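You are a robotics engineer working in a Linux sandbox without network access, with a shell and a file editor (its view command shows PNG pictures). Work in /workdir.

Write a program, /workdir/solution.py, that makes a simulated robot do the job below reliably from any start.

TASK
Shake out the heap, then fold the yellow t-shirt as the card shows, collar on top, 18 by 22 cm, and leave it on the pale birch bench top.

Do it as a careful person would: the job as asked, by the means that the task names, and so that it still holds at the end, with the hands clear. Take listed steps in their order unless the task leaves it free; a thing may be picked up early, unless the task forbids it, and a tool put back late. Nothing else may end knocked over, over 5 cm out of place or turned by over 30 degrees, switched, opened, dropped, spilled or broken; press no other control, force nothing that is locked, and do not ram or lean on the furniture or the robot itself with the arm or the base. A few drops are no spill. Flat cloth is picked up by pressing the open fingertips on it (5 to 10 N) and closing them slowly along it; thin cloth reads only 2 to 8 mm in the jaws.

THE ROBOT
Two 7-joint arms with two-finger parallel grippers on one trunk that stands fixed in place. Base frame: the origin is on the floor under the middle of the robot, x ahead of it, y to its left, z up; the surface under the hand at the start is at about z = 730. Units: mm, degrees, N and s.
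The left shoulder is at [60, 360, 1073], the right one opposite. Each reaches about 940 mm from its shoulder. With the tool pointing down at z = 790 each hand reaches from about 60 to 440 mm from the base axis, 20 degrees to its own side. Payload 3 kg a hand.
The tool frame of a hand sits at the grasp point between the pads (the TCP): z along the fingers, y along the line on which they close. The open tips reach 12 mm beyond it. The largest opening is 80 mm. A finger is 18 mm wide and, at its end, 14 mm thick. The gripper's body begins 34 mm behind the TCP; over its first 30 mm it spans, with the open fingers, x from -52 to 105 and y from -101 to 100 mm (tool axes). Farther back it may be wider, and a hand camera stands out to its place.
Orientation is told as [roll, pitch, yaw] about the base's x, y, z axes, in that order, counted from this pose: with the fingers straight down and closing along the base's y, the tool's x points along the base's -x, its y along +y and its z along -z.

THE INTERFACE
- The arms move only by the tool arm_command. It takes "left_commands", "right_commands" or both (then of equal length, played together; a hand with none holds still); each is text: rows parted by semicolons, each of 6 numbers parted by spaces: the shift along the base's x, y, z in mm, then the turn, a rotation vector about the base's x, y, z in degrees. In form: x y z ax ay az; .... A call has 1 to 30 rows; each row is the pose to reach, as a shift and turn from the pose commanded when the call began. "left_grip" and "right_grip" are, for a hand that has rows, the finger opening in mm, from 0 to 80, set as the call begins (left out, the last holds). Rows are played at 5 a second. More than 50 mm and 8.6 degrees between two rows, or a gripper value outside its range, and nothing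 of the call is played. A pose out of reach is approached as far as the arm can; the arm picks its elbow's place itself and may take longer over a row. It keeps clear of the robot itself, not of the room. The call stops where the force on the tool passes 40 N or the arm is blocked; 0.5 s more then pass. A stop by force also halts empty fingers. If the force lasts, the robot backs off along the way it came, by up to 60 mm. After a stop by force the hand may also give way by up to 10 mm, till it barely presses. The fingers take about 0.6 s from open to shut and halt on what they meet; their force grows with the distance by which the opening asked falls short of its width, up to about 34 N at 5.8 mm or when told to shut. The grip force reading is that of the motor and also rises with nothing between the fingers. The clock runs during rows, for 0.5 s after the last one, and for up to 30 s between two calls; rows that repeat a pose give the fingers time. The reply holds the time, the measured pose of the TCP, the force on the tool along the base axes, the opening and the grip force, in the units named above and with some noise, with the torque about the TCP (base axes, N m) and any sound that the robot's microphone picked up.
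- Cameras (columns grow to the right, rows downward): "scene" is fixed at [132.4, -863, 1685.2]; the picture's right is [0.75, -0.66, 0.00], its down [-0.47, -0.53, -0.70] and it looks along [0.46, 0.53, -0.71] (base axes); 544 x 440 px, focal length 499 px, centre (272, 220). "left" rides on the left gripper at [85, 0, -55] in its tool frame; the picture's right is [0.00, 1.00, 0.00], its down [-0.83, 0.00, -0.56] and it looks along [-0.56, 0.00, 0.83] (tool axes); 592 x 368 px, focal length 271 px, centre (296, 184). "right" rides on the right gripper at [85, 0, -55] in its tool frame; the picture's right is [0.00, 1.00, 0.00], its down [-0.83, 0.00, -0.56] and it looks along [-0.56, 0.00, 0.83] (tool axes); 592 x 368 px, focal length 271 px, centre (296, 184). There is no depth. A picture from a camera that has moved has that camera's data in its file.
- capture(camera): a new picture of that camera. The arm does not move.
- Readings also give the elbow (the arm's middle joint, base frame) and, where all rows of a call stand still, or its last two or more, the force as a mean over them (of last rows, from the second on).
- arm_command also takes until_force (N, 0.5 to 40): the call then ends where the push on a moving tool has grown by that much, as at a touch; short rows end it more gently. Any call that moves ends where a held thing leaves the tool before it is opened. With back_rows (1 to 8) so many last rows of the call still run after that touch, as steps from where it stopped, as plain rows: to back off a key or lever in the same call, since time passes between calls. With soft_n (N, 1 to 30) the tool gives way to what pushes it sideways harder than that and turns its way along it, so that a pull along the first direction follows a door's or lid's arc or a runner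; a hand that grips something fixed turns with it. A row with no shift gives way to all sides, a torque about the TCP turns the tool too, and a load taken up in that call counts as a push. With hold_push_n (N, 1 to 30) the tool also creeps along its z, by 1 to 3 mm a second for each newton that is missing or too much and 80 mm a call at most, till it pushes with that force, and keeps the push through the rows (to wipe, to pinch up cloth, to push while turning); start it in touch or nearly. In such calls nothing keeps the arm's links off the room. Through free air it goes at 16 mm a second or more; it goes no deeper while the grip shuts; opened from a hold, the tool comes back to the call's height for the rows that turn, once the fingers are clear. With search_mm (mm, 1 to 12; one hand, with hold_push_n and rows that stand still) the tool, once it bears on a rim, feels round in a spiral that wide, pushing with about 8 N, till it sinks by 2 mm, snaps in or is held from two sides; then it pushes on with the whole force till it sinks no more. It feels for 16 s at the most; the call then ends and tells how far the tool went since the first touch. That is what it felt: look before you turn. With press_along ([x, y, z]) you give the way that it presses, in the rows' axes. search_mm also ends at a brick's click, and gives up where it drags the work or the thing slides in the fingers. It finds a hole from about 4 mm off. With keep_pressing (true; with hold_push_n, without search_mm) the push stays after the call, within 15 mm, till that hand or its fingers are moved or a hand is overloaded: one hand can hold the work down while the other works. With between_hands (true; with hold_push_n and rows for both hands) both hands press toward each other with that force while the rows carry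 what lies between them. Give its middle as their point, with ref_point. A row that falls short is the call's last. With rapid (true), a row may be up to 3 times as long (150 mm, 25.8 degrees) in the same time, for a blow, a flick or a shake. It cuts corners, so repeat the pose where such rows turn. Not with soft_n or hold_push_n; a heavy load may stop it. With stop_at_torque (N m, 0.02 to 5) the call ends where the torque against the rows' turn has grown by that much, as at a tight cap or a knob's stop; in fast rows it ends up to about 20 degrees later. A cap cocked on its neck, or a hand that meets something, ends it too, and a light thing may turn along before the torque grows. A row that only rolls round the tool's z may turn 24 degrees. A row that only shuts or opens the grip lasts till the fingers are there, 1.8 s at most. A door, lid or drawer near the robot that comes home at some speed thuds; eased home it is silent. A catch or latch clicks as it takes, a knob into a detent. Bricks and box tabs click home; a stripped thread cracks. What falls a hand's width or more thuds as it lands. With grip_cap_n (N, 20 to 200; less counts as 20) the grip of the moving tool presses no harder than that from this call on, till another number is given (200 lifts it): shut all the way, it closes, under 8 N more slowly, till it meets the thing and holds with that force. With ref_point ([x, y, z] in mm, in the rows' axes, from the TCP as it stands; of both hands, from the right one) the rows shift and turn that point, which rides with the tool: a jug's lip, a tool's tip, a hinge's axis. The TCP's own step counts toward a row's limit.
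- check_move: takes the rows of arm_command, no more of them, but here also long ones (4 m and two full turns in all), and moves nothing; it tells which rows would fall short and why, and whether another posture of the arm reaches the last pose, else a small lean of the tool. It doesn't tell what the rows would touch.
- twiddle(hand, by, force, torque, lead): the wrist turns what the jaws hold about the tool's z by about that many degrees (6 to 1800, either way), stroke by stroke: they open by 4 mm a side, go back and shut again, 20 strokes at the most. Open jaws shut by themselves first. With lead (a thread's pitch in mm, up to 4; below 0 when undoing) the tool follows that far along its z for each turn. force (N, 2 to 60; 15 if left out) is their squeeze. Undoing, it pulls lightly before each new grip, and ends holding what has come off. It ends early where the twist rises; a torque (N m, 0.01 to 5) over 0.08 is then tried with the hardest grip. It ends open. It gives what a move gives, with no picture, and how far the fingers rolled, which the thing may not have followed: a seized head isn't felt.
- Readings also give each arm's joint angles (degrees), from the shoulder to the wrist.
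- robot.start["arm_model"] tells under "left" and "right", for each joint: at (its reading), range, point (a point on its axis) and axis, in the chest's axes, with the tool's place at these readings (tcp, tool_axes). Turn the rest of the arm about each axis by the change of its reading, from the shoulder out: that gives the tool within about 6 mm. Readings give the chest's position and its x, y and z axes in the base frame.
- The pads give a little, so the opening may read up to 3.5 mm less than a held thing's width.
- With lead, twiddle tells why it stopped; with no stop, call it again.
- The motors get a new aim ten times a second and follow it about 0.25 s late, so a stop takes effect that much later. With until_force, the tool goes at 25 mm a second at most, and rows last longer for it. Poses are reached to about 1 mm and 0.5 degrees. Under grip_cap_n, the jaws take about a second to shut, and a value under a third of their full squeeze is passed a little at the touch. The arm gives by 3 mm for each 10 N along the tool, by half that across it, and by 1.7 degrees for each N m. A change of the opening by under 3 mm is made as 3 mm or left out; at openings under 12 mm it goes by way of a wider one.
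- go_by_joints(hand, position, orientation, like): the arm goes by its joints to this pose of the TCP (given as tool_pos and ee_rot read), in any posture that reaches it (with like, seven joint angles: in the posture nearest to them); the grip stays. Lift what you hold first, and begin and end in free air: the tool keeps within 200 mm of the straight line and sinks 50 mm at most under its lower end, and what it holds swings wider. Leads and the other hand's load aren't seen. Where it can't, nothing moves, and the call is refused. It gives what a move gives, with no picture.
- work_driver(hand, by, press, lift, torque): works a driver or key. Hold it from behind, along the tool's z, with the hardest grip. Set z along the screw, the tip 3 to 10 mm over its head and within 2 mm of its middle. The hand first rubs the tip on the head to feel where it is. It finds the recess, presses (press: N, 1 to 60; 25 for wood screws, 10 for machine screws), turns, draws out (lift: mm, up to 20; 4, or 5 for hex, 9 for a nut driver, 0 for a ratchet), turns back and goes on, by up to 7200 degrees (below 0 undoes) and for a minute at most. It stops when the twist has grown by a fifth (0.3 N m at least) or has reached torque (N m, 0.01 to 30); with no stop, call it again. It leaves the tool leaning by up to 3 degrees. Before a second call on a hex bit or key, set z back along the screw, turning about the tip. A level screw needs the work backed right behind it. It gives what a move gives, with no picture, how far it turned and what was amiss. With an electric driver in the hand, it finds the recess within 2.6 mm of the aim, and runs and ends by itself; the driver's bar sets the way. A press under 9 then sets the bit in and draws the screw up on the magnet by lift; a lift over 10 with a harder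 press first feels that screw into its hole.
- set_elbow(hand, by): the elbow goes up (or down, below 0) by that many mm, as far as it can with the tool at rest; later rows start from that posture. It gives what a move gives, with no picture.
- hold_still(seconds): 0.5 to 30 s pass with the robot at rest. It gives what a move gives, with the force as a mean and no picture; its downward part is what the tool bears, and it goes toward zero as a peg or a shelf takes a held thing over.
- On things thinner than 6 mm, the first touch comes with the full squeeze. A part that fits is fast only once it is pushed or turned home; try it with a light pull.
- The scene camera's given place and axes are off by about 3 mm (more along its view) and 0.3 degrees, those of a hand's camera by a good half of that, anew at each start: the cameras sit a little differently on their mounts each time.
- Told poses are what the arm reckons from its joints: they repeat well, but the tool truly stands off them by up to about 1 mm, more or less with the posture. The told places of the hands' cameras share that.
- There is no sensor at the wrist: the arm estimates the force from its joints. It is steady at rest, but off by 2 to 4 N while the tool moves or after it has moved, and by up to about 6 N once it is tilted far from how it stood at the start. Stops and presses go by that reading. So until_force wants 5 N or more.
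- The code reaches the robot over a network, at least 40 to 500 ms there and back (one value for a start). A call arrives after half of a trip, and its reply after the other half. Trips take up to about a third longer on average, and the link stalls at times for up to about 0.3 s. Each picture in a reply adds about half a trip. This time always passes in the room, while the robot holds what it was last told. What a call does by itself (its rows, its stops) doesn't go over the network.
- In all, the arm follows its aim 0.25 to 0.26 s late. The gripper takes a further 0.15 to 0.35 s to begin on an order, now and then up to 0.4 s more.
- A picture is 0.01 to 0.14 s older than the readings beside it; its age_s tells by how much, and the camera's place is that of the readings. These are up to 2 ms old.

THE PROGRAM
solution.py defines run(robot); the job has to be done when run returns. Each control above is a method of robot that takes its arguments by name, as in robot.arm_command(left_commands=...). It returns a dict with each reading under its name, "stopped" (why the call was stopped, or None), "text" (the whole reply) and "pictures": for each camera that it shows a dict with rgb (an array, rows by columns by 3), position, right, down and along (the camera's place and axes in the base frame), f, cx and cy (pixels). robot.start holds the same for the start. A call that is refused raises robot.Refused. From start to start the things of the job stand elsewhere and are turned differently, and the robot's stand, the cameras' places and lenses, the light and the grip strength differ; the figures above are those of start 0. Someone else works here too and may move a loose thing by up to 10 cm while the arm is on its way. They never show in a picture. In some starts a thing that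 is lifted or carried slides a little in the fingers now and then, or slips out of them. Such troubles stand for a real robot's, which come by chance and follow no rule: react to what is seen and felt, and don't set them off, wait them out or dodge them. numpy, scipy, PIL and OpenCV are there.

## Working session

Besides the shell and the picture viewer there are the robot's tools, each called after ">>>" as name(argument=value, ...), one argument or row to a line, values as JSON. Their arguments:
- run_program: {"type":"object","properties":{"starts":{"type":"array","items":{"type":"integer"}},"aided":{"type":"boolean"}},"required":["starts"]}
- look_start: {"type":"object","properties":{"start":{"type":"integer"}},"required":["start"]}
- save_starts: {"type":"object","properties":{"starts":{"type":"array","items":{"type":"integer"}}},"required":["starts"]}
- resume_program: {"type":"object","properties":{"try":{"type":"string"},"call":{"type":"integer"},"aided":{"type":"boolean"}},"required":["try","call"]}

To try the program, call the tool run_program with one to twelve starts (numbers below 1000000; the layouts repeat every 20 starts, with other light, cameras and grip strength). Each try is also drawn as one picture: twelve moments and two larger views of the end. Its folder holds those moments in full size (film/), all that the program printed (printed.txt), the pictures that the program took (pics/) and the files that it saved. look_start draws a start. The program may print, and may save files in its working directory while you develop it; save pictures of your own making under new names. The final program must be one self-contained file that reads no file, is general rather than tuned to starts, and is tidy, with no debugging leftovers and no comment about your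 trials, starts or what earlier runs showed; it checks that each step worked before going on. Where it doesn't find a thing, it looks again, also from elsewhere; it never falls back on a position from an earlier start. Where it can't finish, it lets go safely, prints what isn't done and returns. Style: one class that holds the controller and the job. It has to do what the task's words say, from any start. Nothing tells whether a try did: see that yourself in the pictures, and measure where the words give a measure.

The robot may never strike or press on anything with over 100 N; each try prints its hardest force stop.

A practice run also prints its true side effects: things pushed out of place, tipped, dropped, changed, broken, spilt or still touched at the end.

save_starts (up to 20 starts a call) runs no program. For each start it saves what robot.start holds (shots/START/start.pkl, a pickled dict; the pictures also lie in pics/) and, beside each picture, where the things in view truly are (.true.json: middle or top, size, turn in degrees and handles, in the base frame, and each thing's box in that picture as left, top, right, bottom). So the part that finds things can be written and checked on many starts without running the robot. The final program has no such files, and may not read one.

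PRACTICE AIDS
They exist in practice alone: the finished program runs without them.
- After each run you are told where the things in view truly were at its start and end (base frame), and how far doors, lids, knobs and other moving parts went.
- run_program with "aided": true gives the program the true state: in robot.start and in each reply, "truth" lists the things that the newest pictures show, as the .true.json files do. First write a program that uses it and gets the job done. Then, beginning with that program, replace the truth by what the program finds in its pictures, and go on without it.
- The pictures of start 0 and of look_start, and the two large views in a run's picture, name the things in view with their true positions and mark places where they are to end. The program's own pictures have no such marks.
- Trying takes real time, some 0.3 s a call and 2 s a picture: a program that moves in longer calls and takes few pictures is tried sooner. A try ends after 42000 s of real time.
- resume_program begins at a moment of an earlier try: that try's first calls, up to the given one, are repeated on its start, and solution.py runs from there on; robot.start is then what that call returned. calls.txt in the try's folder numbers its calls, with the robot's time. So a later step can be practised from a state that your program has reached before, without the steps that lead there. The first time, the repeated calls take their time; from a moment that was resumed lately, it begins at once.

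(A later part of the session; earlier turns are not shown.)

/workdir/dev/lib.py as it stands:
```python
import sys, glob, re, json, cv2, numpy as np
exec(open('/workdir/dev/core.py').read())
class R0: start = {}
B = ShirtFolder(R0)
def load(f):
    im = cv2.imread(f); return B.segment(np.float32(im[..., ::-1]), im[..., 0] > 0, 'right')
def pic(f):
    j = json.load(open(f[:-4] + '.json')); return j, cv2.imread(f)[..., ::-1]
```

View /workdir/tmp/b.png

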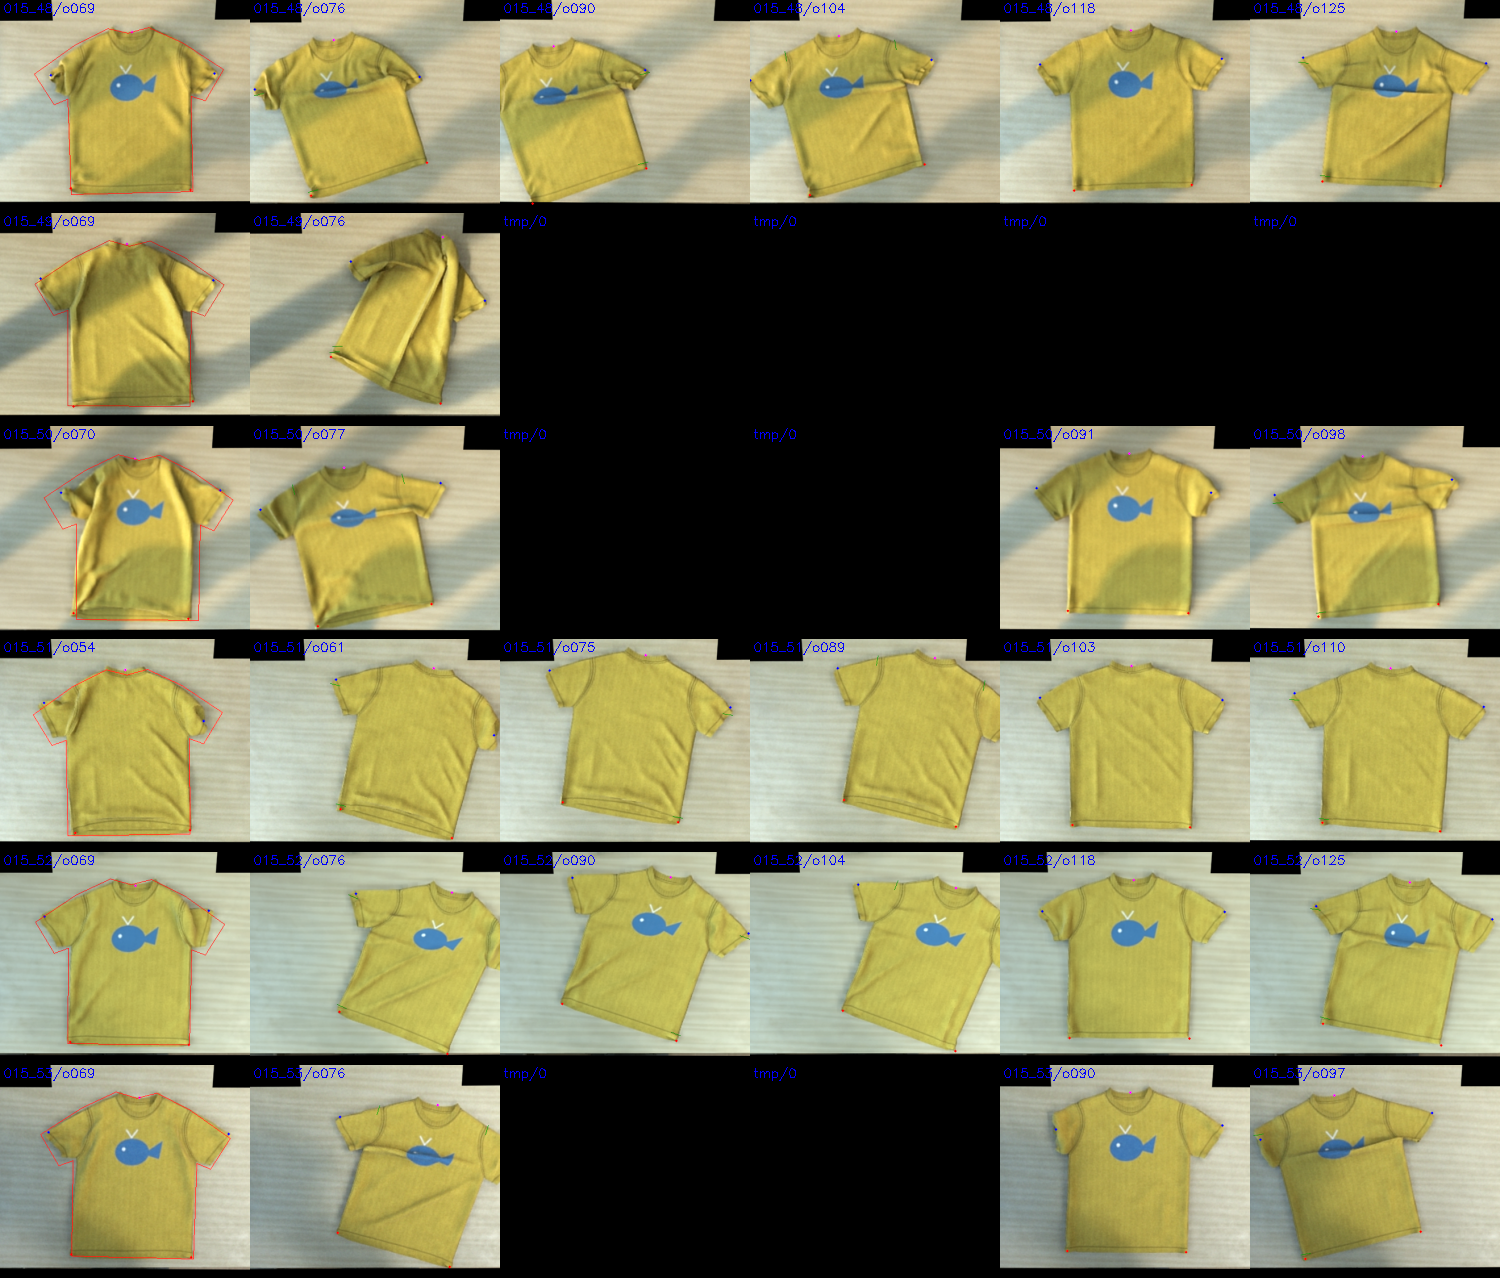

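View /workdir/tmp/a.png

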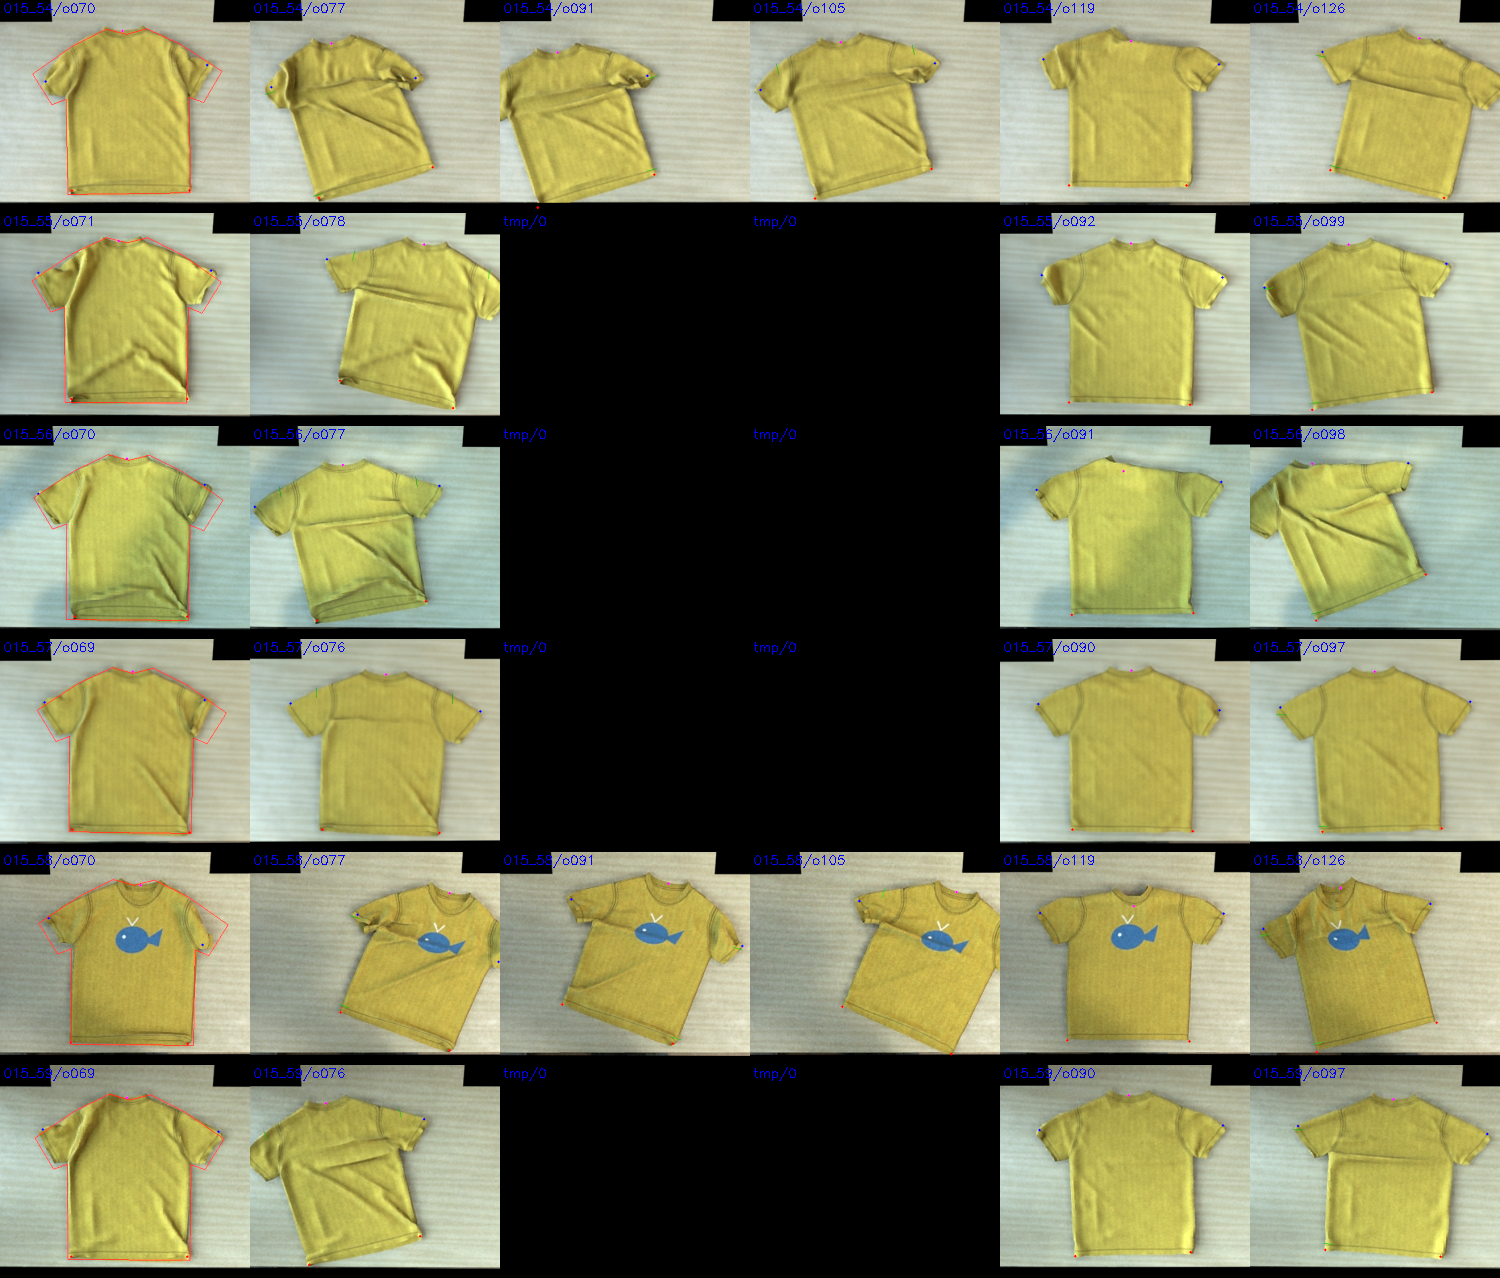

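```bash
cd /workdir; python3 dev/stereo.py runs/015_start{48,52,50,54,58,53,57,51,55,59}; for s in 48 52 50 54 58 53 57 51 55 59; do echo -n "$s "; grep -E 'PACK|DONE' runs/015_start$s/log.txt | cut -d u -f1 | tr '\n' ' '; grep -B1 'carry<turn_over' runs/015_start$s/log.txt | head -1 | grep -oE ' w[0-9.]+' | tr '\n' ' '; echo; done
```

```text
015_start48 rect 203x236 fill 0.90 bench 6 z10/50/99 [14. 23. 55.] true top 33
015_start52 rect 243x247 fill 0.80 bench 9 z10/50/99 [14. 26. 36.] true top 37
015_start50 rect 204x233 fill 0.86 bench 3 z10/50/99 [18. 29. 36.] true top 35
015_start54 rect 205x237 fill 0.87 bench 10 z10/50/99 [18. 28. 55.] true top 37
015_start58 rect 208x223 fill 0.90 bench 4 z10/50/99 [16. 21. 55.] true top 31
015_start53 rect 195x237 fill 0.89 bench 8 z10/50/99 [16. 25. 45.] true top 46
015_start57 rect 206x237 fill 0.85 bench 7 z10/50/99 [ 8. 23. 39.] true top 44
015_start51 rect 197x228 fill 0.86 bench 7 z10/50/99 [18. 26. 50.] true top 53
015_start55 rect 188x229 fill 0.90 bench 6 z10/50/99 [18. 26. 43.] true top 45
015_start59 rect 205x241 fill 0.88 bench 11 z10/50/99 [11. 23. 45.] true top 45
48   PACK L 218 w [192. 192. 195. 194. 188.]    DONE L 224 w [194. 201. 197. 194. 185.]   w7.6  w6.5 
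52   PACK L 214 w [193. 190. 190. 187. 183.]    DONE L 230 w [183. 248. 231. 213. 198.]   w6.1  w6.8 
50   PACK L 217 w [185. 186. 191. 188. 186.]    DONE L 221 w [197. 200. 192. 183. 179.]   w8.4  w7.6 
54   PACK L 216 w [193. 193. 193. 185. 183.]    DONE L 222 w [191. 205. 199. 188. 187.]   w8.1  w7.8 
58   PACK L 215 w [187. 188. 187. 185. 185.]    DONE L 214 w [204. 200. 194. 192. 180.]   w7.6  w6.5 
53   PACK L 217 w [181. 184. 189. 184. 175.]    DONE L 224 w [177. 192. 192. 188. 182.]   w6.5  w5.3 
57   PACK L 219 w [184. 184. 182. 182. 176.]    DONE L 223 w [177. 200. 189. 183. 183.]   w5.4  w6.2 
51   PACK L 222 w [186. 188. 186. 186. 185.]    DONE L 213 w [185. 185. 186. 185. 185.]   w8.8  w7.5 
55   PACK L 219 w [186. 189. 189. 186. 178.]    DONE L 216 w [177. 182. 182. 182. 188.]   w7.0  w7.4 
59   PACK L 221 w [188. 192. 195. 188. 183.]    DONE L 230 w [191. 204. 196. 188. 185.]   w6.5  w7.4 
```

View /workdir/tmp/a.png

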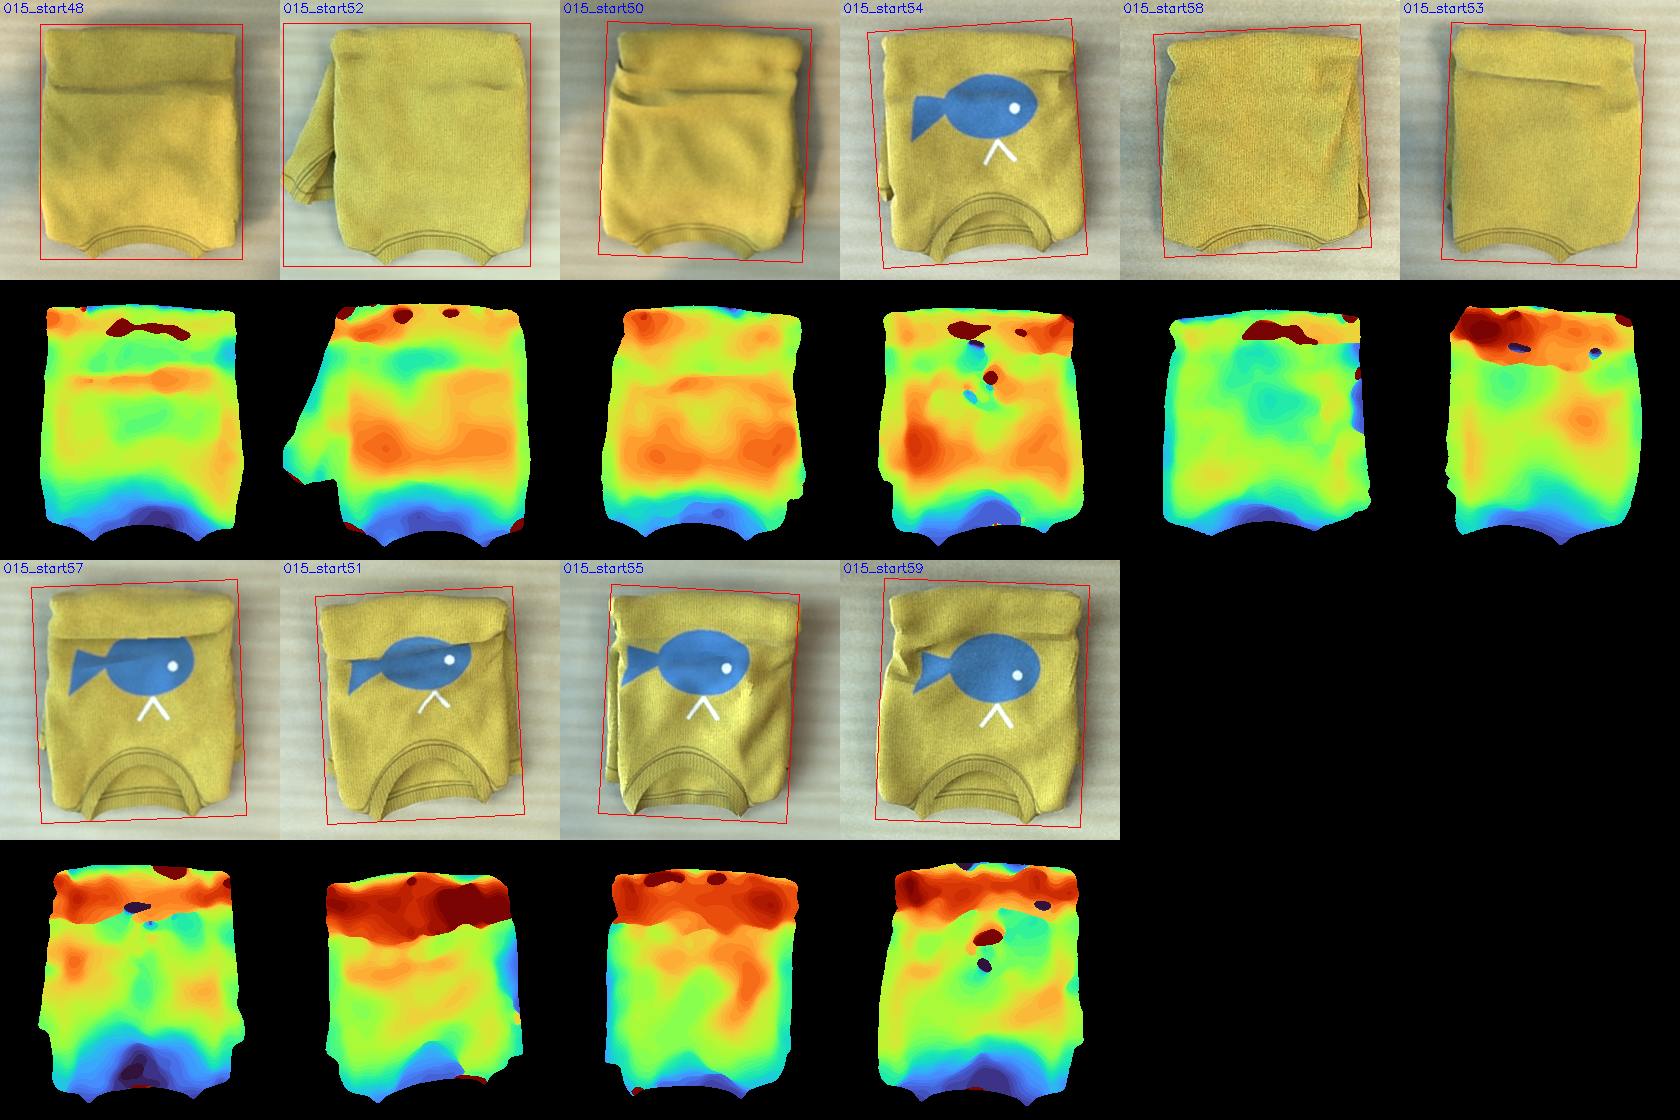

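```bash
cd /workdir; for s in 48 52 50 54 58 53 57 51 55 59; do echo -n "$s "; grep -E 'FLAT|NECK|STRIP' runs/015_start$s/log.txt | cut -d u -f1 | tr '\n' ' '; echo; done; grep -h EDGE runs/01[345]_start*/log.txt | awk '{k=int(($4+102.5)/5)*5-100; h[k]++} END{for(k in h) print k, h[k]}' | sort -n | tr '\n' ';'; echo; grep -h RETRY runs/01[45]_start*/log.txt | wc -l; grep -h EDGE runs/01[45]_start*/log.txt | wc -l; python3 - <<'P'
import json,glob
f=sorted(glob.glob('/workdir/shots/0/pics/*right*.true.json'))[0]
j=json.load(open(f)); T=j if isinstance(j,list) else j.get('things',j)
print([t for t in T if 'shirt' in t['name']])
P
for s in 48 50 51 52 53 55; do grep -B4 'SLEEVES shoulder' runs/015_start$s/log.txt | grep LOOK | cut -d C -f1; done
```

```text
48   FLAT L 424 w [320. 317. 317. 315. 314.]    NECK 100   STRIP L 427 w [176. 185. 186. 185. 177.]  
52   FLAT L 427 w [318. 317. 315. 314. 313.]    NECK 87   STRIP L 435 w [175. 181. 182. 182. 183.]  
50   FLAT L 419 w [322. 324. 324. 324. 321.]    NECK 93   STRIP L 432 w [171. 180. 177. 178. 177.]  
54   FLAT L 414 w [322. 325. 326. 327. 328.]    NECK 90   STRIP L 436 w [178. 186. 188. 186. 182.]  
58   FLAT L 423 w [320. 321. 318. 315. 311.]    NECK 94   STRIP L 435 w [163. 177. 181. 178. 181.]  
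53   FLAT L 416 w [320. 322. 321. 323. 325.]    NECK 71   STRIP L 437 w [166. 178. 179. 176. 164.]  
57   FLAT L 432 w [319. 321. 322. 323. 323.]    NECK 90   STRIP L 437 w [174. 182. 183. 180. 171.]  
51   FLAT L 434 w [318. 322. 325. 326. 326.]    NECK 92   STRIP L 446 w [180. 183. 180. 177. 168.]  
55   FLAT L 429 w [321. 324. 325. 326. 327.]    NECK 74   STRIP L 438 w [166. 177. 181. 177. 169.]  
59   FLAT L 422 w [319. 326. 325. 325. 326.]    NECK 97   STRIP L 433 w [168. 182. 185. 185. 174.]  
-25 1;-20 2;-15 7;-10 25;-5 172;0 511;5 79;10 6;15 3;
6
511
[{'name': 'yellow t-shirt', 'centre': [487.0, -99.0, 762.0], 'corners': [[588.0, -150.0, 734.0], [439.0, 18.0, 738.0], [389.0, -55.0, 732.0], [558.0, -199.0, 734.0]], 'top_z': 841.0, 'own_corners': [[566.0, -95.0, 731.0], [494.0, -104.0, 731.0], [438.0, -1.0, 731.0], [542.0, -176.0, 731.0]], 'lies_open': 0.21, 'neck': [403.0, -77.0, 735.0], 'box': [224, 0, 379, 107]}]
  LOOK 118 top 746.0 open 0.99 [[283, 150, 741], [297, -161, 732], [631, -240, 741], [616, 240, 738]] [706.0, 0.0, 732.0] 
  LOOK 91 top 752.0 open 0.99 [[297, 167, 732], [292, -152, 739], [610, -212, 731], [621, 249, 733]] [713.0, 5.0, 732.0] 
  LOOK 103 top 748.0 open 0.98 [[288, -156, 743], [294, 155, 743], [630, 240, 731], [625, -241, 732]] [715.0, -1.0, 732.0] 
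  LOOK 118 top 747.0 open 0.98 [[294, 162, 741], [293, -155, 732], [627, -247, 737], [629, 234, 742]] [711.0, -8.0, 732.0] 
  LOOK 90 top 766.0 open 0.96 [[295, 168, 741], [291, -146, 739], [626, -241, 742], [616, 198, 731]] [713.0, 1.0, 732.0] 
  LOOK 92 top 752.0 open 1.0 [[279, -156, 739], [285, 164, 738], [621, 235, 731], [616, -242, 744]] [706.0, 0.0, 732.0] 
```

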